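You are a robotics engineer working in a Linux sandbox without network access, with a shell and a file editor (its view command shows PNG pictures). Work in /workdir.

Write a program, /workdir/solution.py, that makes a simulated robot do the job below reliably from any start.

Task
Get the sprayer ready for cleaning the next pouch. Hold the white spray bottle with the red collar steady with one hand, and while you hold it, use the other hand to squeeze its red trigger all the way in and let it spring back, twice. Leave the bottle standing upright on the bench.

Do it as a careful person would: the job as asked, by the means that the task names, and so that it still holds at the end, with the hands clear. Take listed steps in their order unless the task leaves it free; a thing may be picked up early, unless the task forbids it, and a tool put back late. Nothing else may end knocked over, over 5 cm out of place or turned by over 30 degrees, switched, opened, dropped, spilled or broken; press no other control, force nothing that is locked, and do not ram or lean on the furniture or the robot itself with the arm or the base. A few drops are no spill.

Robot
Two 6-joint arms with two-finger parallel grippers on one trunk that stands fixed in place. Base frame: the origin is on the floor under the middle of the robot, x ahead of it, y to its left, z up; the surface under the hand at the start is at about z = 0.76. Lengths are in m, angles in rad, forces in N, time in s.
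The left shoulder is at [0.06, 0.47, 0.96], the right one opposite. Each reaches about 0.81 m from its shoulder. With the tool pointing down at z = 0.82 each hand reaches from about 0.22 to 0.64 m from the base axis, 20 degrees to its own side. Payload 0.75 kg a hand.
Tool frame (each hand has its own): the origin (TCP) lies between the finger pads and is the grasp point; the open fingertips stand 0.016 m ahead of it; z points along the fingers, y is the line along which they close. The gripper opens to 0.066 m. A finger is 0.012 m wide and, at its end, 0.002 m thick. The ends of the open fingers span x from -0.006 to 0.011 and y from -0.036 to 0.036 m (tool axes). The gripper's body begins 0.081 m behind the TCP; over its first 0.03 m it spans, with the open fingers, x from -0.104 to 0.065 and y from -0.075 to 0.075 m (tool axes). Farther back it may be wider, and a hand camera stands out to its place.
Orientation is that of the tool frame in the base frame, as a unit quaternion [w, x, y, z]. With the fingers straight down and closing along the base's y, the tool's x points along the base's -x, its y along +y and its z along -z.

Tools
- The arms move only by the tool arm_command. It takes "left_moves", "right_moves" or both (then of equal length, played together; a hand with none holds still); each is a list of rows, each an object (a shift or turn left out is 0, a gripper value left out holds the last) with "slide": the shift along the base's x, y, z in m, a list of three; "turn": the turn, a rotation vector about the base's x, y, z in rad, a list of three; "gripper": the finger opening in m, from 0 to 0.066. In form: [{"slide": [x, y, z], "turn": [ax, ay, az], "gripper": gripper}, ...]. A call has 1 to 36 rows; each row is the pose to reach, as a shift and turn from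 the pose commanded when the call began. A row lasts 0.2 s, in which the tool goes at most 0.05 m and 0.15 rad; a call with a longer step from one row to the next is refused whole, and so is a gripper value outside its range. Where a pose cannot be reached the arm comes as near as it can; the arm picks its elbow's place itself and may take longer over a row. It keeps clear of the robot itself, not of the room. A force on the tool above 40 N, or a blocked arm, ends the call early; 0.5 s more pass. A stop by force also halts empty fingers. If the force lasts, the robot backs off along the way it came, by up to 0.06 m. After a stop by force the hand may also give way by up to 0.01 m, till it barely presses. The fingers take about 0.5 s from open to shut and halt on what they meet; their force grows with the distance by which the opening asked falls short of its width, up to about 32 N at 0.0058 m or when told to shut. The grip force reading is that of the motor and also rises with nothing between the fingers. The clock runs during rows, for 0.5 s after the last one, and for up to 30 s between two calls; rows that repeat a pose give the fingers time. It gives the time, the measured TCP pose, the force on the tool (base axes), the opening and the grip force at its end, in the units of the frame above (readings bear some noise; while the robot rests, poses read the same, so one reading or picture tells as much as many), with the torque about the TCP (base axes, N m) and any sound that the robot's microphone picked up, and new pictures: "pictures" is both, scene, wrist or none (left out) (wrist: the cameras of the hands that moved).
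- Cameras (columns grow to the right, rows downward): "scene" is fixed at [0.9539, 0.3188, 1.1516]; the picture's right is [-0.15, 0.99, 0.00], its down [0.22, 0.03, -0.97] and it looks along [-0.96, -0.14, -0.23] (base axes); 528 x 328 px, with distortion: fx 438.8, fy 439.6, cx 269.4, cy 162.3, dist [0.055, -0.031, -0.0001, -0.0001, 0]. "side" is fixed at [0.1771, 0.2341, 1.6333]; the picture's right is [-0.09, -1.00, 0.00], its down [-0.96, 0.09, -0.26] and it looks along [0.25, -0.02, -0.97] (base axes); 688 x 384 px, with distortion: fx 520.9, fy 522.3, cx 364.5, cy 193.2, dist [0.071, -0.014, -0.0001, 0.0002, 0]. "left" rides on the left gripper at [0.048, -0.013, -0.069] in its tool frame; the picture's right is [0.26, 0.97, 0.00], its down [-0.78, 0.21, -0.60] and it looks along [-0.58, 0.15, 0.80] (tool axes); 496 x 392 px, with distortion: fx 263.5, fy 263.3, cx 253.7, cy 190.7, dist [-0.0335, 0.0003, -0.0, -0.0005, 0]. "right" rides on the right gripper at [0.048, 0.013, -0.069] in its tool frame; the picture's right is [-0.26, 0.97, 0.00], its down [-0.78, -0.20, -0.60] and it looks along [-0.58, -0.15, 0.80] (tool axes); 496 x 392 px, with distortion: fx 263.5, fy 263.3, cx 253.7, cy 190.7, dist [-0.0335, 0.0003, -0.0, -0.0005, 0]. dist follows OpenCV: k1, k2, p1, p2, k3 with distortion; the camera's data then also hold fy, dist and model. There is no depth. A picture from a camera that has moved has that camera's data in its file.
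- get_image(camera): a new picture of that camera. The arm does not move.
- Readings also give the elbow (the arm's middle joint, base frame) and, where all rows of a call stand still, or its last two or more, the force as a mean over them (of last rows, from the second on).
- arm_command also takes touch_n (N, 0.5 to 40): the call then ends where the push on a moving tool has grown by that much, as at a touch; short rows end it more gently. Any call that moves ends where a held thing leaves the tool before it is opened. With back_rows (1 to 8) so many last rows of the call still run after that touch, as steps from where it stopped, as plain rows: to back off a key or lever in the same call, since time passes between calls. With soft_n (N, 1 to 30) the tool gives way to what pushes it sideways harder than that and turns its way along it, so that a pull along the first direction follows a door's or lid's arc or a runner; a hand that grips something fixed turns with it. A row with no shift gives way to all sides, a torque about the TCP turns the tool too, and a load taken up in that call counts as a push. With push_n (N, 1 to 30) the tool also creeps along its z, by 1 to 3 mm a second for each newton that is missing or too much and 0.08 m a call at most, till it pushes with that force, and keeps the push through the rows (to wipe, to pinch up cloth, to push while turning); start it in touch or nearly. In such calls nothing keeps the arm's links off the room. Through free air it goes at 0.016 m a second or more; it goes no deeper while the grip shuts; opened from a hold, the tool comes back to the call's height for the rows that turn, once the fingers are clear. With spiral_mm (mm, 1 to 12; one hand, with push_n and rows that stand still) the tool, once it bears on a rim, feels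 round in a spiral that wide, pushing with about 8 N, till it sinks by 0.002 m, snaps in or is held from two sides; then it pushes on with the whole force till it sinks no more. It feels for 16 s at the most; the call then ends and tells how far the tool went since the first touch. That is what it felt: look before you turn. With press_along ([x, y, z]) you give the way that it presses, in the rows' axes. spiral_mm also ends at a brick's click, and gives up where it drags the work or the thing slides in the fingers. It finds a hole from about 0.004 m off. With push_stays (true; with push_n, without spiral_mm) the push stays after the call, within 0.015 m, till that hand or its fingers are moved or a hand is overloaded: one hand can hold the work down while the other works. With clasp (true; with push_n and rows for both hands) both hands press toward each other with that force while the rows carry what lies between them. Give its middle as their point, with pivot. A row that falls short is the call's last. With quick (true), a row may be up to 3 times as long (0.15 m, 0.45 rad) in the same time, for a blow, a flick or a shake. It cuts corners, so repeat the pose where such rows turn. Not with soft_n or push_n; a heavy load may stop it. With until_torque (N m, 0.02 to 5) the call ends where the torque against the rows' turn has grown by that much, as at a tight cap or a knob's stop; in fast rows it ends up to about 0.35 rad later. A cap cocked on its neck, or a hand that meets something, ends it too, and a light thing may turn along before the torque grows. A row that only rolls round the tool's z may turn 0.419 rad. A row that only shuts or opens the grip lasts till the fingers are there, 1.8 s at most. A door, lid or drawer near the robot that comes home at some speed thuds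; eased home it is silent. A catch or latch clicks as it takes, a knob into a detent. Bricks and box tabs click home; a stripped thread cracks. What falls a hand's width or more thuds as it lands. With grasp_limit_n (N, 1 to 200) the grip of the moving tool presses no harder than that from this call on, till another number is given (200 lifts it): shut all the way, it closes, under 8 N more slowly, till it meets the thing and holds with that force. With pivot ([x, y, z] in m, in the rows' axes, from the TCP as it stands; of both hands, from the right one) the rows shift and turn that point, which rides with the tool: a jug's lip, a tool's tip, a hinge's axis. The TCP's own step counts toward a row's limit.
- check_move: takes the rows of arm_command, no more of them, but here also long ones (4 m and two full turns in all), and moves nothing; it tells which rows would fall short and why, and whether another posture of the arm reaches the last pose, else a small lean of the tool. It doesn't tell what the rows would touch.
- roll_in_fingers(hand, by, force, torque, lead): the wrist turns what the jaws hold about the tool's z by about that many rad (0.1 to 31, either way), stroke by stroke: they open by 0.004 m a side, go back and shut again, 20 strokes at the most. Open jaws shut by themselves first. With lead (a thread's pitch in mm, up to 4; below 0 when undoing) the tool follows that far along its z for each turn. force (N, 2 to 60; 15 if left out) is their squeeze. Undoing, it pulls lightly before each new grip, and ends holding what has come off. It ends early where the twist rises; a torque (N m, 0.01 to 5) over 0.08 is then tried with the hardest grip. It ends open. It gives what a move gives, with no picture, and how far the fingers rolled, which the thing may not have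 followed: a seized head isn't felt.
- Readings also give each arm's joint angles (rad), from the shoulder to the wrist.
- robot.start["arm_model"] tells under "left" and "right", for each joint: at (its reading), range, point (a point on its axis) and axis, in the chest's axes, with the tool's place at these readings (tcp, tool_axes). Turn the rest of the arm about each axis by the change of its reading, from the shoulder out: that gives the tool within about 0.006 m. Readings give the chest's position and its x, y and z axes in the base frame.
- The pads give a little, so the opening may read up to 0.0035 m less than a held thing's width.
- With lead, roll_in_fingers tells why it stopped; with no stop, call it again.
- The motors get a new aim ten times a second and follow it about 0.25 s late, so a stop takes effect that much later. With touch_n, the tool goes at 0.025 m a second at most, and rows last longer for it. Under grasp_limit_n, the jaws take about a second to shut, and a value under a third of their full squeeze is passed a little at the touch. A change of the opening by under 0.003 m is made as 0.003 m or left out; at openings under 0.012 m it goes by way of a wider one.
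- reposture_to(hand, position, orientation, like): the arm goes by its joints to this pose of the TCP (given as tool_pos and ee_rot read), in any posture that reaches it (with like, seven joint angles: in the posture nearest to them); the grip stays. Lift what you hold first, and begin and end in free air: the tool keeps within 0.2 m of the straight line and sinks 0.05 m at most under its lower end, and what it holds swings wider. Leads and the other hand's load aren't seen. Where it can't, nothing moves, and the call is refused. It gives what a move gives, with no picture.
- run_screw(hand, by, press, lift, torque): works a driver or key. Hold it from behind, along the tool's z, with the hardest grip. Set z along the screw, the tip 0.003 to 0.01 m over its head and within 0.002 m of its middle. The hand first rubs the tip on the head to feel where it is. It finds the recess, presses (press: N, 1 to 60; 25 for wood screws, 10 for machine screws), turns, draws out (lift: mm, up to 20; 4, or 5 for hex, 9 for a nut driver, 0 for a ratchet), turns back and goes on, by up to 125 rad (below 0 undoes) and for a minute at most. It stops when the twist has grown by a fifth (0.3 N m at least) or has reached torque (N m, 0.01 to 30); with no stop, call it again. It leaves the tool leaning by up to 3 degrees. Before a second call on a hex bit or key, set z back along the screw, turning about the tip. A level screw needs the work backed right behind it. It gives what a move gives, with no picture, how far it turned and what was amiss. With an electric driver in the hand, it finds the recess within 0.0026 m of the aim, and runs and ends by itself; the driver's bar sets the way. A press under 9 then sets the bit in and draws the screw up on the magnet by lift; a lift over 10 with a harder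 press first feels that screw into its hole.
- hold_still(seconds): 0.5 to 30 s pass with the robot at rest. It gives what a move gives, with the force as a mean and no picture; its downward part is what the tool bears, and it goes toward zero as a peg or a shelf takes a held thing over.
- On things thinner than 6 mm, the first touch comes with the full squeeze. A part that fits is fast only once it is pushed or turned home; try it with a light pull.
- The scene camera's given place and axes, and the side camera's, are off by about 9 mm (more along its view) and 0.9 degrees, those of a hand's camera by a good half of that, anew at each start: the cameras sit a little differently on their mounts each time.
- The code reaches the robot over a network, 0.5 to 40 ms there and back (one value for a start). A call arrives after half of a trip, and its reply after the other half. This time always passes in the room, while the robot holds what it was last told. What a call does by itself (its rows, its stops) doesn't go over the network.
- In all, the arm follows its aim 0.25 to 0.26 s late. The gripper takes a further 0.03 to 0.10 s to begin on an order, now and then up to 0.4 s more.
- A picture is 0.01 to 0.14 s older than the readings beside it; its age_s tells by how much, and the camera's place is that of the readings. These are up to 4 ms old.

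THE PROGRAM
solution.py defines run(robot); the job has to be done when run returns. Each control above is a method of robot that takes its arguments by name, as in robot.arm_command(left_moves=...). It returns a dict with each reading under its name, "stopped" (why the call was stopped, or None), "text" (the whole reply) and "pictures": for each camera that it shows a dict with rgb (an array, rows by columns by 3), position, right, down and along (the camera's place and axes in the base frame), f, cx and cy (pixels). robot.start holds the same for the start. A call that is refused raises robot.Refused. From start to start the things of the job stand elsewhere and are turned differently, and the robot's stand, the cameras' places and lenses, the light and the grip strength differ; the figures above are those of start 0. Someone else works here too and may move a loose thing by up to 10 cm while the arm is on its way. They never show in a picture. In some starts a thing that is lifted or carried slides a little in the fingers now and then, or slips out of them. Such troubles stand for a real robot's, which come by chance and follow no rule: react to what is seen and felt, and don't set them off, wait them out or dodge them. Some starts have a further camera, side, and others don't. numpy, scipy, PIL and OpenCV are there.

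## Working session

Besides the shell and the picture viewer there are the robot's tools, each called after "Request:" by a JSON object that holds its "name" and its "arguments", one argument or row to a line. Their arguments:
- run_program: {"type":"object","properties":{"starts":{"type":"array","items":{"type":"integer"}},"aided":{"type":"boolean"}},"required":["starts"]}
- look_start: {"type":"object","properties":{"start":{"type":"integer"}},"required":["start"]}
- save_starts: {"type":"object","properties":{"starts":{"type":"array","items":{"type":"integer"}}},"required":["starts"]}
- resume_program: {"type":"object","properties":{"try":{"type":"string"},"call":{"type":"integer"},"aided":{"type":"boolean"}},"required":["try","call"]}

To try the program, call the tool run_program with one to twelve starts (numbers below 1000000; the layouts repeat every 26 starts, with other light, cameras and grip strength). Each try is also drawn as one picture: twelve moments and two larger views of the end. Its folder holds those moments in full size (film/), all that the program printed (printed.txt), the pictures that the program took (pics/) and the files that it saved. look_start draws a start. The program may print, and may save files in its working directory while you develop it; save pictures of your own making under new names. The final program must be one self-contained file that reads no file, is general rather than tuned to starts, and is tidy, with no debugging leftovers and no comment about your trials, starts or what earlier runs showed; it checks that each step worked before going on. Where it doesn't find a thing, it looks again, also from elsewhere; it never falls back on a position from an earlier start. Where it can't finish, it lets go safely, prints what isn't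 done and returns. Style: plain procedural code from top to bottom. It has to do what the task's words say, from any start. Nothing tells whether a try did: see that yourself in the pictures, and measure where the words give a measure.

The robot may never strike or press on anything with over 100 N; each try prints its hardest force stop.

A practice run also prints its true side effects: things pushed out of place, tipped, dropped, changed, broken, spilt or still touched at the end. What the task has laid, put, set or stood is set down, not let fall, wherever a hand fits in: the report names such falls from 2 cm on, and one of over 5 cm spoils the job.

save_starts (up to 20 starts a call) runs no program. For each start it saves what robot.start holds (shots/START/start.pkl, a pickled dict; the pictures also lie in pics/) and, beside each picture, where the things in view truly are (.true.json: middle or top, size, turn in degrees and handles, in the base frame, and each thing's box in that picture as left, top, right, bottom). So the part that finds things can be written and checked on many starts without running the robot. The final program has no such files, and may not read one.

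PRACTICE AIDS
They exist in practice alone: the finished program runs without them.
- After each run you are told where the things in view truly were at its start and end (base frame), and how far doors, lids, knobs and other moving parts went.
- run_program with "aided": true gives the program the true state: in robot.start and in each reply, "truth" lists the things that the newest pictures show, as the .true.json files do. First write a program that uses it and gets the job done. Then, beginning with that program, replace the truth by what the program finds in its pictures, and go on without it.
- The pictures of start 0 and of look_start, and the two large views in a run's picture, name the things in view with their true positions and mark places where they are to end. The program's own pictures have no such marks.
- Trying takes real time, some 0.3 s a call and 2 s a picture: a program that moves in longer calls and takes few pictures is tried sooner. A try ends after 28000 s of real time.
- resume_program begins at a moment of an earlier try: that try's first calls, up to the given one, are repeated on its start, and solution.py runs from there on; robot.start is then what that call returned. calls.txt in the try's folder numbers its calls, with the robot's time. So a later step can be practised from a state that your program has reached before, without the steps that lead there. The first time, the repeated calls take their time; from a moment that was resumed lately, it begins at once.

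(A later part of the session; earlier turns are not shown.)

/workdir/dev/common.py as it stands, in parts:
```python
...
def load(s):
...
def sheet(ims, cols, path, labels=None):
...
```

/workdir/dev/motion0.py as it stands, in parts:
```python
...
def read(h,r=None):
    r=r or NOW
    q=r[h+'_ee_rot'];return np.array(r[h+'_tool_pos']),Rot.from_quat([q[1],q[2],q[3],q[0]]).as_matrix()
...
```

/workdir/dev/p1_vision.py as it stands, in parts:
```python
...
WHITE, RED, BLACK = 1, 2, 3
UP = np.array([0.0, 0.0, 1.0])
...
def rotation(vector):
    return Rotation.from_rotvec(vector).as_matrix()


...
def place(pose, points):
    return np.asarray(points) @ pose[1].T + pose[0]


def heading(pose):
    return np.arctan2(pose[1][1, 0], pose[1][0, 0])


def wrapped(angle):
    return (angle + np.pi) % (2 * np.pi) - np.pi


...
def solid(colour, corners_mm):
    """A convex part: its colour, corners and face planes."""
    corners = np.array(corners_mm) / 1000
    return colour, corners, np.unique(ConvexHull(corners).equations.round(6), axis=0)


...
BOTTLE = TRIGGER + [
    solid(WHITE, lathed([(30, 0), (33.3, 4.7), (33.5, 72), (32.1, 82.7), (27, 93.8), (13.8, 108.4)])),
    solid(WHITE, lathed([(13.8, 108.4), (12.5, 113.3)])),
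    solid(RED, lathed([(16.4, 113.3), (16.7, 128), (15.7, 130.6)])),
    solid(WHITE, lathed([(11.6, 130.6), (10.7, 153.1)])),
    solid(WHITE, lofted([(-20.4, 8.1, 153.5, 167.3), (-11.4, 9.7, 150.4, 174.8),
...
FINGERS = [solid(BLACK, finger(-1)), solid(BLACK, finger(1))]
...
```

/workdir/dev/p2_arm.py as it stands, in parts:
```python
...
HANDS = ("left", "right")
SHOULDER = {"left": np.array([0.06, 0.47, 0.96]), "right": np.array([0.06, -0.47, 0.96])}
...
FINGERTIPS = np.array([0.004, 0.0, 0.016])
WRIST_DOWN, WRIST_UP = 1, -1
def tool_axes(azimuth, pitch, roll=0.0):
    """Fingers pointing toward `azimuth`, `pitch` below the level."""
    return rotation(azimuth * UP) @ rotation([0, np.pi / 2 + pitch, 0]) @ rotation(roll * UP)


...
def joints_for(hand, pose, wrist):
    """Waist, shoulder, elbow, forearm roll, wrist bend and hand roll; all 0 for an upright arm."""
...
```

```bash
cd /workdir; ls runs/006_start4 runs/008_start4; cat runs/006_start4/trace.txt | cut -c1-260 | head -150
```

```text
runs/006_start4:
calls.txt
film
film.png
log.pkl
pics
printed.txt
solution.py
trace.txt

runs/008_start4:
calls.txt
film
film.png
log.pkl
pics
printed.txt
solution.py
trace.txt
   fit fixed q=0.93 collar [3.878e-01 8.000e-04 8.771e-01] yaw 30.8 tilt 0.6
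1 repostu  t=3.8 left [0.3138, 0.1489, 1.0018] F[9.1, -12.7, -4.9] w=0.066 g=0.1  | bottle [0.391, 0.006, 0.823] 31.0 0 | trig -0.0
2 repostu  t=6.8 right [0.2768, -0.1572, 0.9923] F[5.9, 12.3, -1.2] w=0.066 g=0.1  | bottle [0.391, 0.006, 0.823] 31.0 0 | trig -0.0
3 arm_com  t=8.8 right [0.2958, -0.1341, 0.8811] F[-4.0, -8.4, 8.2] w=0.066 g=0.1  | bottle [0.391, 0.006, 0.823] 31.0 0 | trig -0.0
4 get_ima right t=None | bottle [0.391, 0.006, 0.823] 31.0 0 | trig -0.0
   >> taken
   fit right q=0.79 collar [0.3618 0.0266 0.8785] yaw 38.1 tilt 3.8 tips_in_bottle [-138.1  -81.5  112.6]
5 arm_com  t=12.2 right [0.3083, -0.0615, 0.8516] F[-4.8, -11.3, 5.6] w=0.066 g=0.0  | bottle [0.391, 0.006, 0.823] 31.0 0 | trig -0.0
6 arm_com  t=13.3 right [0.3092, -0.0614, 0.8519] F[-3.0, -2.4, -8.8] w=0.066 g=0.0  | bottle [0.391, 0.006, 0.823] 31.0 0 | trig -0.0
7 arm_com  t=14.4 right [0.311, -0.0636, 0.8522] F[4.8, 9.2, -11.8] w=0.066 g=0.1  | bottle [0.391, 0.006, 0.823] 31.0 0 | trig -0.0
8 arm_com  t=15.6 right [0.3082, -0.0626, 0.8527] F[2.5, 7.8, -13.1] w=0.066 g=0.0  | bottle [0.391, 0.006, 0.823] 31.0 0 | trig -0.0
False
9 get_ima right t=None | bottle [0.391, 0.006, 0.823] 31.0 0 | trig -0.0
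   >> taken
   fit right q=0.73 collar [0.365  0.0264 0.8811] yaw 36.9 tilt 4.2 tips_in_bottle [-87.1 -29.5  84.3]
10 arm_com  t=17.6 right [0.3325, -0.0324, 0.8468] F[-7.0, -10.6, 6.3] w=0.066 g=0.1  | bottle [0.391, 0.006, 0.823] 31.0 0 | trig -0.0
11 arm_com  t=18.7 right [0.3327, -0.0329, 0.8448] F[-5.0, -10.1, 5.4] w=0.066 g=0.1  | bottle [0.391, 0.006, 0.823] 31.0 0 | trig -0.0
True
12 get_ima right t=None | bottle [0.391, 0.006, 0.823] 31.0 0 | trig -0.0
   >> taken
   fit right q=0.80 collar [0.3679 0.0251 0.8811] yaw 36.8 tilt 4.2 tips_in_bottle [-51.1 -17.4  76.1]
13 arm_com  t=20.5 right [0.3465, -0.0134, 0.8426] F[-8.8, -10.3, 5.4] w=0.066 g=0.0  | bottle [0.391, 0.006, 0.823] 31.0 0 | trig -0.0
True
14 get_ima right t=None | bottle [0.391, 0.006, 0.823] 31.0 0 | trig -0.0
   >> taken
   fit right q=0.79 collar [0.369  0.0238 0.881 ] yaw 36.5 tilt 4.5 tips_in_bottle [-28.6  -8.1  74.5]
15 arm_com  t=21.9 right [0.3559, -0.004, 0.8398] F[-7.7, -10.3, 6.3] w=0.066 g=0.0  | bottle [0.391, 0.006, 0.823] 31.0 0 | trig -0.0
True
16 get_ima right t=None | bottle [0.391, 0.006, 0.823] 31.0 0 | trig -0.0
   >> taken
   fit right q=0.75 collar [0.3696 0.0229 0.8805] yaw 36.7 tilt 4.7 tips_in_bottle [-15.7  -4.8  72. ]
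17 arm_com  t=23.1 right [0.3607, 0.0018, 0.8395] F[-7.2, -11.8, 6.6] w=0.066 g=0.1  | bottle [0.391, 0.006, 0.823] 31.0 0 | trig -0.0
True
18 get_ima right t=None | bottle [0.391, 0.006, 0.823] 31.0 0 | trig -0.0
   >> taken
   fit right q=0.70 collar [0.3701 0.0227 0.8803] yaw 36.6 tilt 4.8 tips_in_bottle [-8.7 -2.6 71.8]
19 arm_com  t=25.1 right [0.3613, 0.0027, 0.8399] F[-6.3, -6.9, 5.9] w=0.0607 g=9.6  | bottle [0.392, 0.007, 0.823] 32.0 0 | trig -0.0
20 get_ima right t=None | bottle [0.392, 0.007, 0.823] 32.0 0 | trig -0.0
   >> taken
   fit right q=0.69 collar [0.3706 0.0238 0.8803] yaw 37.4 tilt 4.9 tips_in_bottle [-8.8 -2.6 72.2]
21 hold_st  t=28.8 | bottle [0.392, 0.007, 0.823] 32.0 0 | trig -0.0
22 get_ima right t=None | bottle [0.392, 0.007, 0.823] 32.0 0 | trig -0.0
   >> taken
   fit right q=0.71 collar [0.3713 0.0241 0.8803] yaw 37.9 tilt 4.8 tips_in_bottle [-9.  -2.6 72.2]
23 get_ima scene t=None | bottle [0.392, 0.007, 0.823] 32.0 0 | trig -0.0
   >> taken
24 arm_com  t=30.6 left [0.3285, 0.1235, 0.9241] F[-6.5, 9.7, 8.5] w=0.066 g=0.0  | bottle [0.392, 0.008, 0.823] 32.0 0 | trig -0.0
25 get_ima left t=None | bottle [0.392, 0.008, 0.823] 32.0 0 | trig -0.0
   >> taken
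   fit left q=0.88 collar [0.3918 0.0115 0.8954] yaw 35.1 tilt 1.4 tips_in_bottle [ 11.4 112.5 146.5]
26 arm_com  t=33.3 left [0.3576, 0.0821, 0.9167] F[-6.5, 10.5, 6.4] w=0.066 g=0.0  | bottle [0.392, 0.008, 0.823] 32.0 0 | trig -0.0
True
27 get_ima left t=None | bottle [0.392, 0.008, 0.823] 32.0 0 | trig -0.0
   >> taken
   fit left q=0.88 collar [0.3922 0.0107 0.8935] yaw 35.1 tilt 1.8 tips_in_bottle [ 12.5  62.6 140.8]
28 arm_com  t=35.6 left [0.3754, 0.0569, 0.9077] F[-6.0, 10.8, 6.6] w=0.066 g=0.1  | bottle [0.393, 0.008, 0.823] 32.0 0 | trig -0.0
True
29 get_ima left t=None | bottle [0.393, 0.008, 0.823] 32.0 0 | trig -0.0
   >> taken
   fit left q=0.82 collar [0.392  0.0111 0.8921] yaw 33.9 tilt 2.7 tips_in_bottle [ 12.   31.6 132.9]
30 arm_com  t=37.2 left [0.385, 0.0418, 0.904] F[-9.3, 9.4, 6.1] w=0.066 g=0.0  | bottle [0.393, 0.008, 0.823] 33.0 0 | trig -0.0
True
31 get_ima left t=None | bottle [0.393, 0.008, 0.823] 33.0 0 | trig -0.0
   >> taken
   fit left q=0.84 collar [0.3911 0.0108 0.8914] yaw 33.8 tilt 2.6 tips_in_bottle [ 12.   13.5 129.2]
32 arm_com  t=38.6 left [0.3919, 0.034, 0.9037] F[-8.1, 11.5, 6.0] w=0.066 g=0.2  | bottle [0.393, 0.008, 0.823] 33.0 0 | trig -0.0
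True
33 get_ima left t=None | bottle [0.393, 0.008, 0.823] 33.0 0 | trig -0.0
   >> taken
   fit left q=0.81 collar [0.3911 0.0109 0.8911] yaw 33.8 tilt 2.9 tips_in_bottle [ 13.5   3.  128.9]
34 arm_com  t=40.0 left [0.3974, 0.0244, 0.9026] F[-7.7, 12.4, 6.8] w=0.066 g=0.1  | bottle [0.393, 0.008, 0.823] 33.0 0 | trig -0.0
True
35 get_ima left t=None | bottle [0.393, 0.008, 0.823] 33.0 0 | trig -0.0
   >> taken
   fit left q=0.76 collar [0.391  0.011  0.8908] yaw 33.8 tilt 3.0 tips_in_bottle [ 12.8  -8.1 127.6]
36 arm_com  t=42.2 left [0.3985, 0.0241, 0.9018] F[-6.8, 11.0, 5.2] w=0.0578 g=2.2  | bottle [0.393, 0.008, 0.823] 32.0 0 | trig 1.4
37 get_ima left t=None | bottle [0.393, 0.008, 0.823] 32.0 0 | trig 1.4
   >> taken
   fit left q=0.66 collar [0.3915 0.0104 0.891 ] yaw 33.3 tilt 3.0 tips_in_bottle [ 13.5  -8.  126.6]
38 arm_com  t=43.8 left [0.3975, 0.0233, 0.9017] F[-6.2, 11.1, 7.0] w=0.0545 g=4.8  | bottle [0.393, 0.008, 0.823] 32.0 0 | trig 6.8
39 get_ima left t=None | bottle [0.393, 0.008, 0.823] 32.0 0 | trig 6.8
   >> taken
   fit left q=0.60 collar [0.3915 0.0111 0.8905] yaw 33.6 tilt 2.8 tips_in_bottle [ 11.7  -8.8 127. ]
40 arm_com  t=45.4 left [0.3966, 0.022, 0.9015] F[-5.9, 6.8, 7.0] w=0.0512 g=9.4  | bottle [0.394, 0.008, 0.823] 32.0 0 | trig 13.9
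   >> heard: click
41 get_ima left t=None | bottle [0.394, 0.008, 0.823] 32.0 0 | trig 13.9
   >> taken
   fit left q=0.64 collar [0.3917 0.0106 0.8904] yaw 33.9 tilt 2.7 tips_in_bottle [ 10.2  -8.9 126.9]
42 arm_com  t=47.0 left [0.396, 0.0212, 0.9015] F[-5.6, 3.7, 6.5] w=0.0485 g=16.2  | bottle [0.394, 0.008, 0.823] 32.0 0 | trig 20.0
43 get_ima left t=None | bottle [0.394, 0.008, 0.823] 32.0 0 | trig 20.0
   >> taken
   fit left q=0.62 collar [0.3921 0.0106 0.8904] yaw 33.7 tilt 2.5 tips_in_bottle [  8.9  -9.  126.9]
44 arm_com  t=48.7 left [0.3963, 0.0211, 0.9015] F[-6.2, 6.4, 2.6] w=0.0482 g=25.8  | bottle [0.394, 0.008, 0.823] 32.0 0 | trig 20.0
45 get_ima left t=None | bottle [0.394, 0.008, 0.823] 32.0 0 | trig 20.0
   >> taken
   fit left q=0.62 collar [0.3924 0.0105 0.8904] yaw 33.8 tilt 2.5 tips_in_bottle [  8.9  -9.  126.8]
46 arm_com  t=50.8 left [0.3968, 0.0211, 0.9016] F[-4.4, 3.5, 7.8] w=0.0482 g=32.9  | bottle [0.395, 0.008, 0.823] 32.0 0 | trig 20.0
47 get_ima left t=None | bottle [0.395, 0.008, 0.823] 32.0 0 | trig 20.0
   >> taken
   fit left q=0.63 collar [0.393  0.0106 0.8904] yaw 34.0 tilt 2.4 tips_in_bottle [  8.9  -9.  126.9]
48 get_ima right t=None | bottle [0.395, 0.008, 0.823] 32.0 0 | trig 20.0
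   >> taken
   fit right q=0.60 collar [0.3738 0.0238 0.8804] yaw 37.7 tilt 4.7 tips_in_bottle [-9.6 -2.7 72.3]
49 get_ima scene t=None | bottle [0.395, 0.008, 0.823] 32.0 0 | trig 20.0
   >> taken
50 arm_com  t=52.7 left [0.3987, 0.0224, 0.9006] F[-3.0, 3.9, 3.3] w=0.066 g=0.1  | bottle [0.395, 0.008, 0.823] 33.0 0 | trig -0.0
51 get_ima left t=None | bottle [0.395, 0.008, 0.823] 33.0 0 | trig -0.0
   >> taken
   fit left q=0.78 collar [0.3929 0.0108 0.8906] yaw 34.3 tilt 2.8 tips_in_bottle [ 11.1  -9.2 125.6]
52 arm_com  t=54.5 left [0.3983, 0.022, 0.9004] F[-1.1, 3.0, 3.6] w=0.0479 g=32.9  | bottle [0.396, 0.009, 0.823] 33.0 0 | trig 20.0
   >> heard: click
53 get_ima left t=None | bottle [0.396, 0.009, 0.823] 33.0 0 | trig 20.0
   >> taken
   fit left q=0.63 collar [0.3943 0.0121 0.8905] yaw 35.3 tilt 2.7 tips_in_bottle [  8.6  -9.8 125.5]
54 arm_com  t=56.3 left [0.3997, 0.0231, 0.9004] F[-2.6, 4.0, 4.8] w=0.066 g=0.4  | bottle [0.396, 0.009, 0.823] 34.0 0 | trig -0.0
55 get_ima left t=None | bottle [0.396, 0.009, 0.823] 34.0 0 | trig -0.0
   >> taken
   fit left q=0.81 collar [0.3941 0.0123 0.8905] yaw 34.6 tilt 2.7 tips_in_bottle [ 10.5  -9.8 125.4]
56 arm_com  t=58.9 left [0.3634, 0.0744, 0.904] F[8.1, -10.8, -11.7] w=0.066 g=0.1  | bottle [0.396, 0.011, 0.823] 36.0 0 | trig -0.0
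57 get_ima left t=None | bottle [0.396, 0.011, 0.823] 36.0 0 | trig -0.0
   >> taken
   fit left q=0.82 collar [0.3952 0.0143 0.8932] yaw 37.2 tilt 2.5 tips_in_bottle [ 10.2  51.5 129.1]
58 arm_com  t=60.7 right [0.3629, 0.0029, 0.8394] F[0.0, -0.8, 4.6] w=0.0657 g=0.0  | bottle [0.396, 0.011, 0.823] 36.0 0 | trig -0.0
59 get_ima right t=None | bottle [0.396, 0.011, 0.823] 36.0 0 | trig -0.0
   >> taken
   fit right q=0.71 collar [0.3744 0.0277 0.8807] yaw 41.8 tilt 4.9 tips_in_bottle [-13.2  -3.3  71.3]
60 arm_com  t=63.8 right [0.3222, -0.0612, 0.8507] F[6.9, 9.9, -9.9] w=0.0657 g=0.0  | bottle [0.396, 0.011, 0.823] 36.0 0 | trig -0.0
61 get_ima right t=None | bottle [0.396, 0.011, 0.823] 36.0 0 | trig -0.0
   >> taken
   fit right q=0.60 collar [0.3726 0.0349 0.8824] yaw 40.3 tilt 5.2 tips_in_bottle [-89.1 -33.9  82. ]
{'left': {'position': array([ 0.0494903 , -0.01063702, -0.06388741]), 'axes': array([[ 2.54722960e-01,  9.66964347e-01, -8.69337839e-04],
       [-7.76709756e-01,  2.03987608e-01, -5.95837487e-01],
       [-5.76010030e-01,  1.52403749e-01,  8.03119015e-01]]), 'match': np.float64(0.920632081703075)}, 'right': {'position': array([ 0.04555147,  0.01350702, -0.06537187]), 'axes': array([[-0.25791819,  0.96617559, -0.00350826],
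       [-0.77562295, -0.20921662, -0.59565572],
       [-0.57619375, -0.15080786,  0.80322434]]), 'match': np.float64(0.9510430626780073)}}
```

View /workdir/start0/pics/000_scene.png

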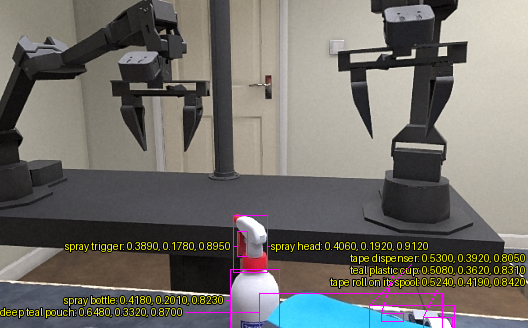

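View /workdir/start0/pics/000_side.png

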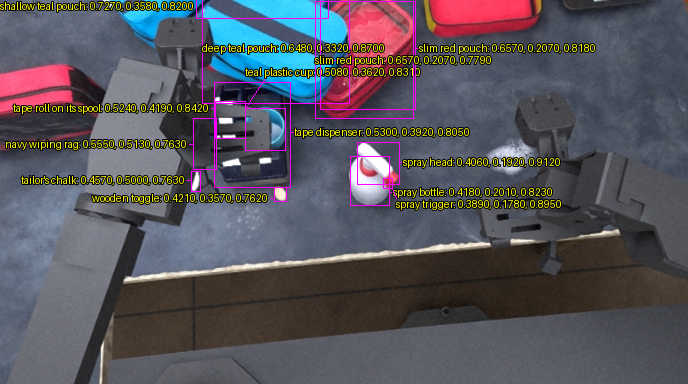

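```bash
cd /workdir/dev; cat > t6.py <<'E'
exec(open('p1_vision.py').read()+open('p2_arm.py').read())
from scipy.optimize import nnls
def box(xs,ys,zs): return solid(BLACK,[(x,y,z) for x in xs for y in ys for z in zs])
HAND=FINGERS+[box((-35,30),(-75,75),(-68,-111)),box((-104,65),(-30,30),(-55,-130)),box((-35,35),(-35,35),(-110,-230))]
def dist(A,B):
    D=(A[:,None]-B[None]).reshape(-1,3)
    w,_=nnls(np.r_[D.T,100*np.ones((1,len(D)))],np.r_[0,0,0,100.],maxiter=9999);return np.linalg.norm(w@D)
def at(tips,axes): return tips-axes@FINGERTIPS,axes
def sq(p):
    axes=tool_axes(-np.pi/2,np.radians(p));return at(np.array([.0125,0,.128])+.008*axes[:,2],axes)
def ho(az,p,z=.083):
    axes=tool_axes(np.radians(az),np.radians(p));return at(np.array([0,0,z])+.009*axes[:,2],axes)
azs=[-20,-10,0,10,20,30,45,60,90,120,135,150,160,170,180,190]
print('holder az in bottle frame (squeezer -90); 0 = nozzle away');print(' '*10,*[f'{a:4d}' for a in azs])
for ph in(5,10,15,20,30):
  for ps in(5,10,20,30,40):
    print(f'h{ph:3d} s{ps:3d} ',*[f'{1000*min(dist(place(sq(ps),a[1]),place(ho(az,ph),b[1])) for a in HAND for b in HAND):4.0f}' for az in azs])
for ps in(0,10,20,30,40,45,50):
    # finger vs head/nozzle with fingers shut by 9 mm
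    print(ps,[round(1000*min(dist(place(sq(ps),a[1]-np.sign(a[1])*[0,.012,0]),BOTTLE[k][1]) for a in FINGERS),1) for k in(2,6,7)])
E
OPENBLAS_NUM_THREADS=1 python t6.py; ls ../runs/006_start4/film
```

```text
holder az in bottle frame (squeezer -90); 0 = nozzle away
            -20  -10    0   10   20   30   45   60   90  120  135  150  160  170  180  190
h  5 s  5     0    0    2    8   13   17   21   25   25   16   13    9    4    0    0    0
h  5 s 10     0    0    6   12   16   20   23   25   25   16   13   10    7    1    0    0
h  5 s 20     0    1   10   19   21   23   25   26   24   15   13   12    7    0    0    0
h  5 s 30     0    0    8   17   25   26   26   27   24   15   13   11    5    0    0    0
h  5 s 40     0    0    2   11   20   28   27   27   24   15   13    9    1    0    0    0
h 10 s  5     0    0    0    4   10   15   19   23   23   12    9    4    0    0    0    0
h 10 s 10     0    0    1    8   13   17   21   24   23   12    9    6    2    0    0    0
h 10 s 20     0    0    6   15   18   20   23   25   22   11    9    8    2    0    0    0
h 10 s 30     0    0    2   11   19   23   24   25   22   11    9    7    0    0    0    0
h 10 s 40     0    0    0    4   13   21   25   25   22   11    9    4    0    0    0    0
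h 15 s  5     0    0    0    0    6   12   17   21   21    8    5    0    0    0    0    0
h 15 s 10     0    0    0    4   10   14   18   21   21    8    5    1    0    0    0    0
h 15 s 20     0    0    1   10   14   17   20   22   20    8    5    3    0    0    0    0
h 15 s 30     0    0    0    5   13   20   22   23   20    7    6    2    0    0    0    0
h 15 s 40     0    0    0    0    6   14   23   23   21    8    6    0    0    0    0    0
h 20 s  5     0    0    0    0    3    9   14   19   18    4    0    0    0    0    0    0
h 20 s 10     0    0    0    0    6   10   15   19   18    4    1    0    0    0    0    0
h 20 s 20     0    0    0    5   10   14   17   20   18    4    1    0    0    0    0    0
h 20 s 30     0    0    0    0    7   14   19   21   18    4    2    0    0    0    0    0
h 20 s 40     0    0    0    0    1    8   18   21   19    4    2    0    0    0    0    0
h 30 s  5     0    0    0    0    0    2    9   14   13    0    0    0    0    0    0    0
h 30 s 10     0    0    0    0    0    4   10   14   13    0    0    0    0    0    0    0
h 30 s 20     0    0    0    0    2    7   12   16   13    0    0    0    0    0    0    0
h 30 s 30     0    0    0    0    0    1    6   13   13    0    0    0    0    0    0    0
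h 30 s 40     0    0    0    0    0    0    0    4   12    0    0    0    0    0    0    0
0 [np.float64(10.7), np.float64(12.8), np.float64(21.3)]
10 [np.float64(12.8), np.float64(10.1), np.float64(18.6)]
20 [np.float64(12.3), np.float64(6.8), np.float64(15.0)]
30 [np.float64(11.4), np.float64(3.1), np.float64(10.5)]
40 [np.float64(10.7), np.float64(0.0), np.float64(5.2)]
45 [np.float64(10.5), np.float64(0.0), np.float64(2.4)]
50 [np.float64(10.3), np.float64(0.0), np.float64(0.0)]
00_0s.png
01_7s.png
02_12s.png
03_23s.png
04_29s.png
05_29s.png
06_36s.png
07_42s.png
08_49s.png
09_56s.png
10_64s.png
11_64s.png
```

View /workdir/runs/006_start4/film.png

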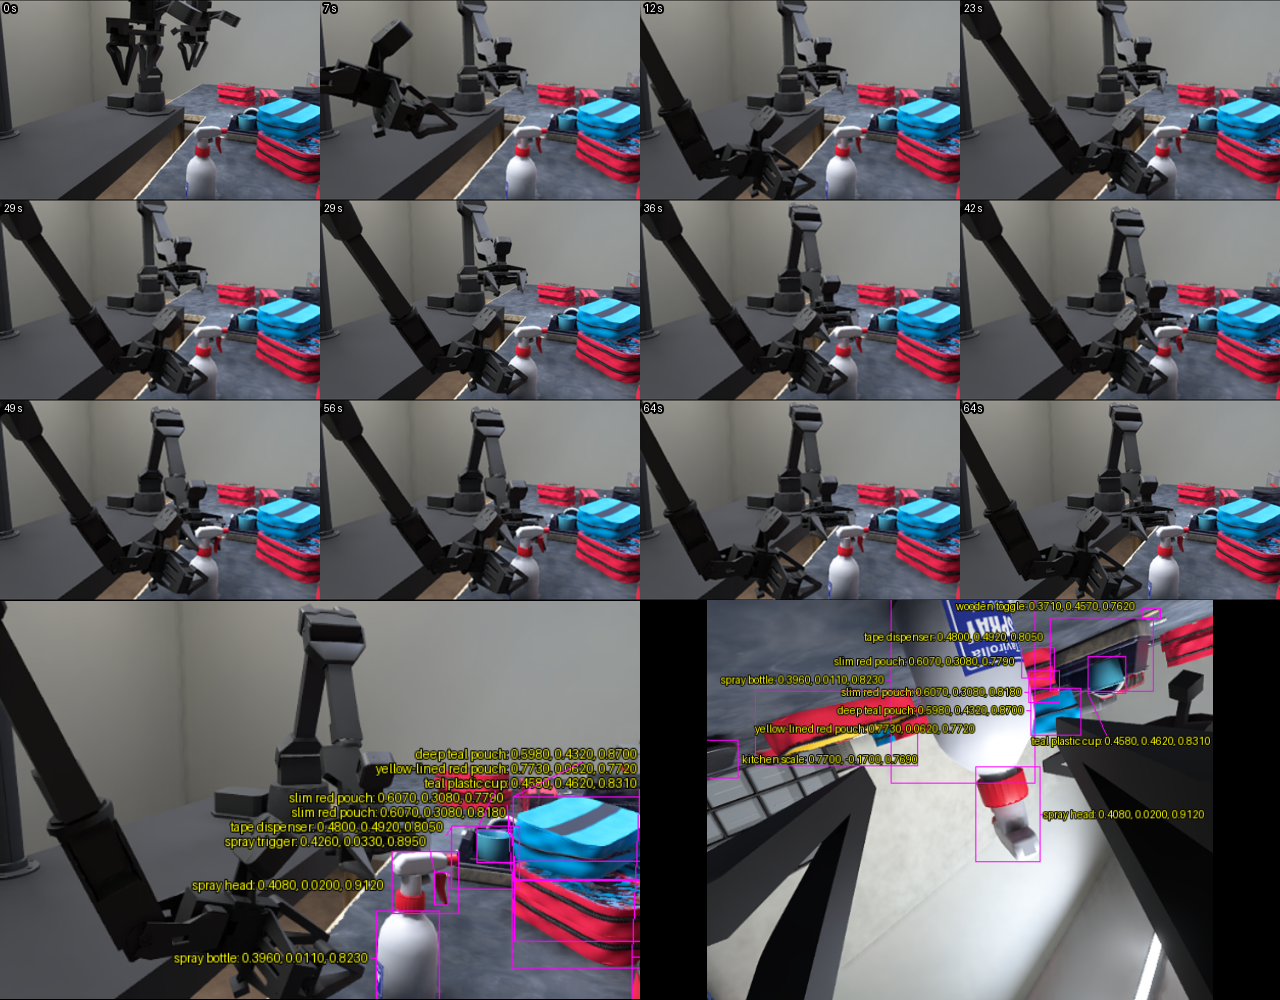

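```bash
cd /workdir/dev; cat > t7.py <<'E'
from common import *
ims=[]
for s in range(26):
    d,th,al=load(s)
    im=np.full((230,300,3),255,np.uint8);S=250
    P=lambda x,y:(int(170-y*S),int(215-x*S))
    cv2.line(im,P(.17,.7),P(.17,-.6),(150,150,150),1)
    for y in(.47,-.47): cv2.circle(im,P(.06,y),int(.08*S),(0,0,0),1)
    for t in al:
        if 'size' not in t or 'centre' not in t or t['name'].startswith('spray'): continue
        c=t['centre'];z=t['size'];a=np.radians(t.get('yaw',0));R=np.array([[np.cos(a),-np.sin(a)],[np.sin(a),np.cos(a)]])
        top=c[2]+z[2]/2
        pts=np.array([P(*(R@np.array([i*z[0]/2,j*z[1]/2])+c[:2])) for i,j in((1,1),(1,-1),(-1,-1),(-1,1))])
        cv2.polylines(im,[pts],True,(255,0,0) if top>.83 else (230,150,0) if top>.785 else (0,170,0),1)
    b=th['spray bottle'];c=b['centre'];a=np.radians(b['yaw'])
    cv2.circle(im,P(*c[:2]),8,(0,0,255),1);cv2.line(im,P(*c[:2]),P(c[0]+.06*np.cos(a),c[1]+.06*np.sin(a)),(0,0,255),1)
    cv2.circle(im,P(*c[:2]),25,(190,190,255),1)
    cv2.rectangle(im,(0,0),(299,229),(0,0,0),1);ims.append(im)
sheet(ims,6,'/tmp/a.png',list(range(26)))
d,th,al=load(0)
for t in al: print({k:v for k,v in t.items() if k!='box'})
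E
python t7.py
```

```text
{'name': 'spray bottle', 'centre': [0.418, 0.201, 0.823], 'size': [0.067, 0.067, 0.126], 'yaw': -141.0, 'tilt': 0, 'foot_top_z': [0.76, 0.886]}
{'name': 'spray trigger', 'centre': [0.389, 0.178, 0.895], 'moves': 'turns', 'axis': [0.63, -0.78, 0.0], 'pivot': [0.391, 0.179, 0.918], 'now': -0.0, 'shut_open': [0.0, 20.0]}
{'name': 'spray head', 'centre': [0.406, 0.192, 0.912], 'size': [0.074, 0.032, 0.051], 'yaw': -141.0, 'tilt': 0, 'foot_top_z': [0.886, 0.937]}
{'name': 'tape roll on its spool', 'centre': [0.524, 0.419, 0.842], 'size': [0.069, 0.069, 0.045], 'yaw': 94.0, 'tilt': 90, 'foot_top_z': [0.807, 0.876]}
{'name': 'teal plastic cup', 'centre': [0.508, 0.362, 0.831], 'size': [0.064, 0.062, 0.046], 'yaw': -90.0, 'tilt': 0, 'foot_top_z': [0.808, 0.854]}
{'name': 'wooden toggle', 'centre': [0.421, 0.357, 0.762], 'size': [0.028, 0.019, 0.004], 'yaw': -152.0, 'tilt': 0, 'foot_top_z': [0.76, 0.764]}
{'name': 'tape dispenser', 'centre': [0.53, 0.392, 0.805], 'size': [0.108, 0.182, 0.091], 'yaw': -90.0, 'tilt': 0, 'foot_top_z': [0.76, 0.851]}
{'name': "tailor's chalk", 'centre': [0.457, 0.5, 0.763], 'size': [0.034, 0.012, 0.006], 'yaw': -10.0, 'tilt': 0, 'foot_top_z': [0.76, 0.766]}
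{'name': 'deep teal pouch', 'centre': [0.648, 0.332, 0.87], 'corners': [[0.756, 0.389, 0.867], [0.637, 0.45, 0.858], [0.545, 0.273, 0.893], [0.654, 0.216, 0.872]], 'top_z': 0.92}
{'name': 'small toothbrush for seams', 'centre': [0.489, 0.51, 0.764], 'size': [0.138, 0.012, 0.009], 'yaw': -16.0, 'tilt': 0, 'foot_top_z': [0.76, 0.769]}
{'name': 'navy wiping rag', 'centre': [0.555, 0.513, 0.763], 'corners': [[0.607, 0.567, 0.761], [0.499, 0.544, 0.761], [0.489, 0.476, 0.761], [0.601, 0.45, 0.761]], 'top_z': 0.77, 'own_corners': [[0.484, 0.532, 0.763], [0.489, 0.476, 0.761], [0.601, 0.45, 0.761], [0.607, 0.567, 0.761]], 'lies_open': 1.0}
{'name': 'gas lighter', 'centre': [0.49, 0.585, 0.766], 'size': [0.081, 0.023, 0.012], 'yaw': -111.0, 'tilt': 0, 'foot_top_z': [0.76, 0.772]}
{'name': 'slim red pouch', 'centre': [0.657, 0.207, 0.818], 'corners': [[0.762, 0.175, 0.822], [0.641, 0.319, 0.822], [0.551, 0.243, 0.811], [0.671, 0.098, 0.811]], 'top_z': 0.837}
{'name': 'shallow teal pouch', 'centre': [0.727, 0.358, 0.82], 'corners': [[0.837, 0.324, 0.814], [0.714, 0.466, 0.831], [0.622, 0.393, 0.821], [0.744, 0.245, 0.818]], 'top_z': 0.848}
{'name': 'slim red pouch', 'centre': [0.657, 0.207, 0.779], 'corners': [[0.764, 0.196, 0.761], [0.641, 0.32, 0.785], [0.55, 0.243, 0.773], [0.671, 0.1, 0.773]], 'top_z': 0.798}
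```

View /tmp/a.png

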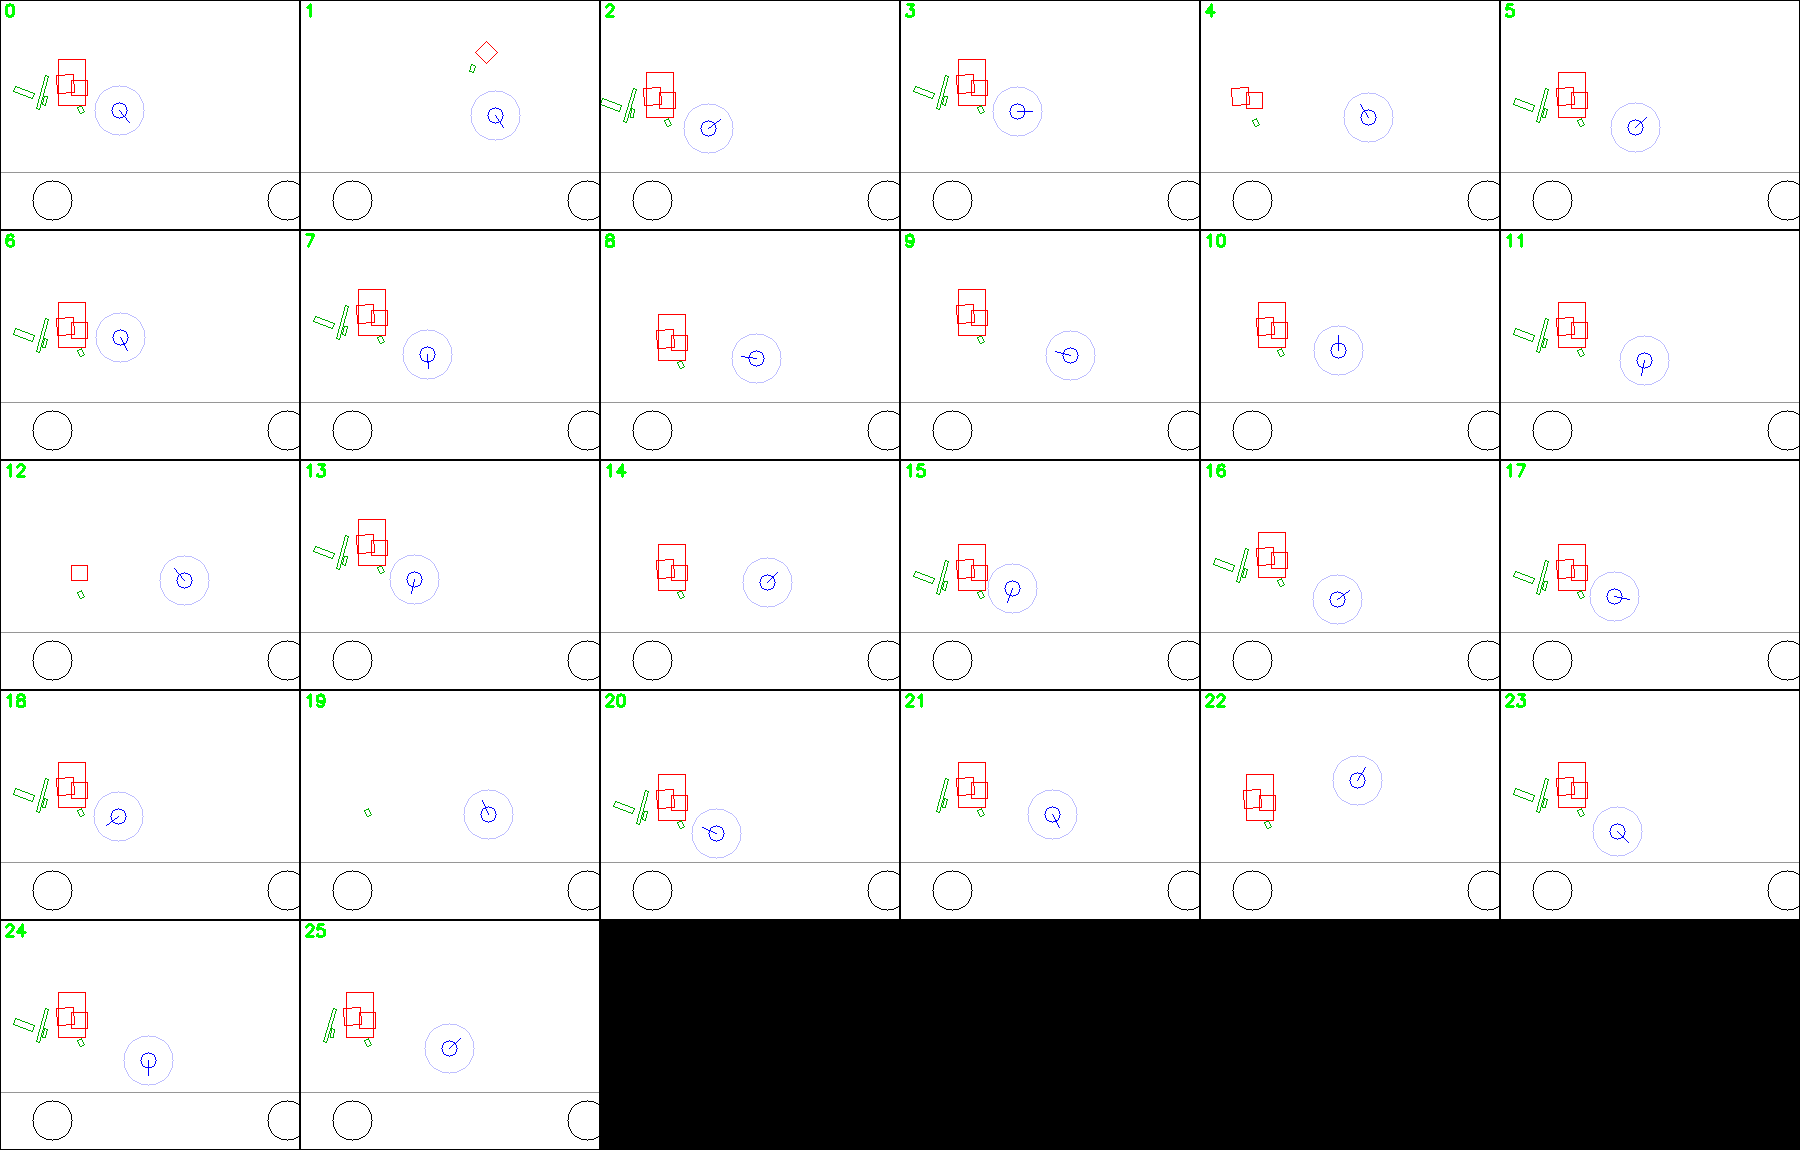

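```bash
cd /workdir/dev; cat > t8.py <<'E'
exec(open('p1_vision.py').read()+open('p2_arm.py').read())
from common import load
import itertools,collections,time
WORK_HEADING=np.radians(30)
WORK_SPOT={"left":np.array([.36,.05]),"right":np.array([.36,-.05])}
def grasp_pose(bottle,grasp,back=0,up=0):
    axes=bottle[1]@grasp[1]
    return place(bottle,grasp[0])-axes@(FINGERTIPS+back*UP)+up*UP,axes
def reachable(hand,poses,wrist):
    j=np.array([joints_for(hand,p,wrist) for p in poses])
    return (np.all(j[:,2]>.5) and np.all(j[:,2]<2.7) and np.all(j[:,1]<1.35) and np.all(abs(j[:,4])>.25) and np.all(abs(j[:,4])<2.1) and np.all(abs(j[:,[3,5]])<2.9) and np.all(abs(np.diff(j,axis=0))<1.5))
def carried(b,shift,turn,n=8):
    return [(b[0]+s*shift,b[1]@rotation(s*turn*UP)) for s in np.arange(n+1)/n]
def plan(hand,b):
    shift=np.r_[WORK_SPOT[hand]-b[0][:2],0];turn=wrapped(WORK_HEADING-heading(b))
    for k,(sh,turns) in enumerate(((shift,(turn,turn-np.sign(turn)*2*np.pi)),(shift,(turn/2,)),(shift,(0,)),(shift/2,(0,)))):
        for lean,t,az in itertools.product((0,10,-10,20,-20,30,40,50,60),turns,(0,np.pi)):
            g=np.array([.002,0,.156]),tool_axes(az,np.radians(90-lean))
            way=carried(b,sh,t)
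            poses=[grasp_pose(b,g,.05)]+[grasp_pose(p,g,0,.015) for p in way]+[grasp_pose(way[-1],g,.04)]
            if reachable(hand,poses,WRIST_DOWN): return k,lean,round(np.degrees(t)),round(az)
rng=np.random.default_rng(0);C=collections.Counter()
for s in range(26):
    d,th,al=load(s);t=th['spray bottle'];p=np.r_[t['centre'][:2],.76];b=p,rotation(np.radians(t['yaw'])*UP)
    def both(b):
        for h in sorted(HANDS,key=lambda h:np.linalg.norm(SHOULDER[h]-b[0])):
            r=plan(h,b)
            if r: return (h,)+r
    t0=time.time();r=both(b);dt=time.time()-t0;c=collections.Counter()
    for i in range(40):
        a=rng.uniform(0,6.28);q=p+rng.uniform(.04,.11)*np.array([np.cos(a),np.sin(a),0]);x=both((q,rotation(rng.uniform(0,6.28)*UP)));c[x[1] if x else None]+=1
    C+=c;print(s,p[:2],t['yaw'],r,f'{dt:.2f}',dict(c),d['left_tool_pos'],d['right_tool_pos'])
print(C)
E
OPENBLAS_NUM_THREADS=1 python t8.py
```

```text
0 [0.418 0.201] -141.0 ('left', 0, 0, 171, 0) 0.00 {0: 40} [0.3742, 0.3835, 1.0632] [0.2893, 0.0172, 1.0199]
1 [ 0.4 -0.1] -145.0 ('right', 0, 0, 175, 3) 0.00 {0: 35, 1: 4, 2: 1} [0.29, 0.0164, 1.0569] [0.3071, -0.2848, 1.1252]
2 [0.346 0.247] -54.0 ('left', 0, 0, 84, 0) 0.00 {0: 40} [0.33, 0.4354, 1.0469] [0.2894, 0.018, 1.0197]
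3 [0.415 0.211] -92.0 ('left', 0, 0, 122, 0) 0.00 {0: 40} [0.3602, 0.4662, 1.1151] [0.3965, -0.4709, 1.0366]
4 [0.391 0.006] 31.0 ('right', 0, 10, -1, 0) 0.07 {0: 39, 1: 1} [0.3154, 0.162, 1.0612] [0.2774, -0.0858, 1.0505]
5 [0.35  0.138] -47.0 ('left', 0, 0, 77, 0) 0.00 {0: 40} [0.3795, 0.4209, 1.1058] [0.2886, -0.0317, 1.0553]
6 [0.43  0.198] -154.0 ('left', 0, 0, -176, 3) 0.00 {0: 40} [0.3811, 0.4445, 1.074] [0.3535, -0.0114, 1.019]
7 [0.364 0.172] -176.0 ('left', 0, 0, -154, 3) 0.00 {0: 40} [0.3758, 0.361, 1.0468] [0.3539, -0.0133, 1.019]
8 [0.345 0.056] 81.0 ('left', 0, 0, -51, 0) 0.00 {0: 38, 1: 2} [0.3007, 0.1871, 1.1215] [0.3477, -0.0677, 1.0206]
9 [0.357 0.   ] 72.0 ('left', 0, 10, -42, 3) 0.00 {0: 37, 1: 3} [0.3198, 0.1522, 1.0586] [0.336, -0.1116, 1.021]
10 [0.379 0.127] -1.0 ('left', 0, 0, 31, 0) 0.00 {0: 40} [0.2995, 0.2922, 1.1513] [0.2889, -0.025, 1.0516]
11 [0.337 0.101] 168.0 ('left', 0, 0, -138, 3) 0.00 {0: 40} [0.3243, 0.3315, 1.1018] [0.2867, -0.0435, 1.0838]
12 [ 0.38  -0.058] 40.0 ('right', 0, 0, -10, 0) 0.00 {0: 31, 2: 4, 1: 5} [0.2828, 0.0662, 1.0842] [0.3506, -0.2286, 1.066]
13 [0.384 0.222] 170.0 ('left', 0, 0, -140, 3) 0.00 {0: 40} [0.3251, 0.3676, 1.0727] [0.3959, -0.471, 1.0366]
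14 [0.369 0.012] -46.0 ('left', 0, 10, 76, 0) 0.00 {0: 38, 2: 1, 1: 1} [0.2714, 0.1027, 1.0934] [0.2733, -0.0977, 1.0962]
15 [0.347 0.232] 161.0 ('left', 0, 0, -131, 3) 0.00 {0: 40} [0.309, 0.3691, 1.0626] [0.3959, -0.4705, 1.0364]
16 [0.304 0.132] -54.0 ('left', 0, 0, 84, 0) 0.00 {0: 40} [0.3639, 0.3784, 1.1168] [0.2888, 0.0192, 1.019]
17 [0.313 0.222] -101.0 ('left', 0, 0, 131, 0) 0.00 {0: 40} [0.2872, 0.4479, 1.0948] [0.3961, -0.4696, 1.0365]
18 [0.356 0.207] 130.0 ('left', 0, 0, -100, 3) 0.00 {0: 40} [0.2755, 0.3964, 1.1285] [0.396, -0.471, 1.0369]
19 [ 0.363 -0.073] 22.0 ('right', 0, 0, 8, 0) 0.00 {0: 35, 2: 2, 1: 3} [0.3499, 0.0552, 1.0198] [0.3285, -0.2596, 1.1149]
20 [0.287 0.213] 67.0 ('left', 0, 0, -37, 0) 0.00 {0: 40} [0.2772, 0.4018, 1.1471] [0.2895, 0.019, 1.0195]
21 [0.362 0.071] -152.0 ('left', 0, 0, -178, 3) 0.00 {0: 39, 1: 1} [0.3296, 0.2584, 1.1165] [0.2828, -0.064, 1.0843]
22 [0.5   0.049] -33.0 ('left', 0, 20, 63, 0) 0.01 {0: 30, None: 2, 1: 8} [0.3233, 0.1449, 1.0222] [0.2782, -0.0823, 1.0842]
23 [0.293 0.211] -134.0 ('left', 0, 0, 164, 0) 0.00 {0: 40} [0.305, 0.4465, 1.1292] [0.2898, 0.0181, 1.0228]
24 [0.297 0.087] -179.0 ('left', 0, 0, -151, 3) 0.00 {0: 40} [0.4215, 0.398, 1.0776] [0.2897, -0.0074, 1.0196]
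25 [0.346 0.083] -48.0 ('left', 0, 0, 78, 0) 0.00 {0: 39, 2: 1} [0.3703, 0.2668, 1.074] [0.3438, -0.0846, 1.0206]
Counter({0: 1001, 1: 28, 2: 9, None: 2})
```

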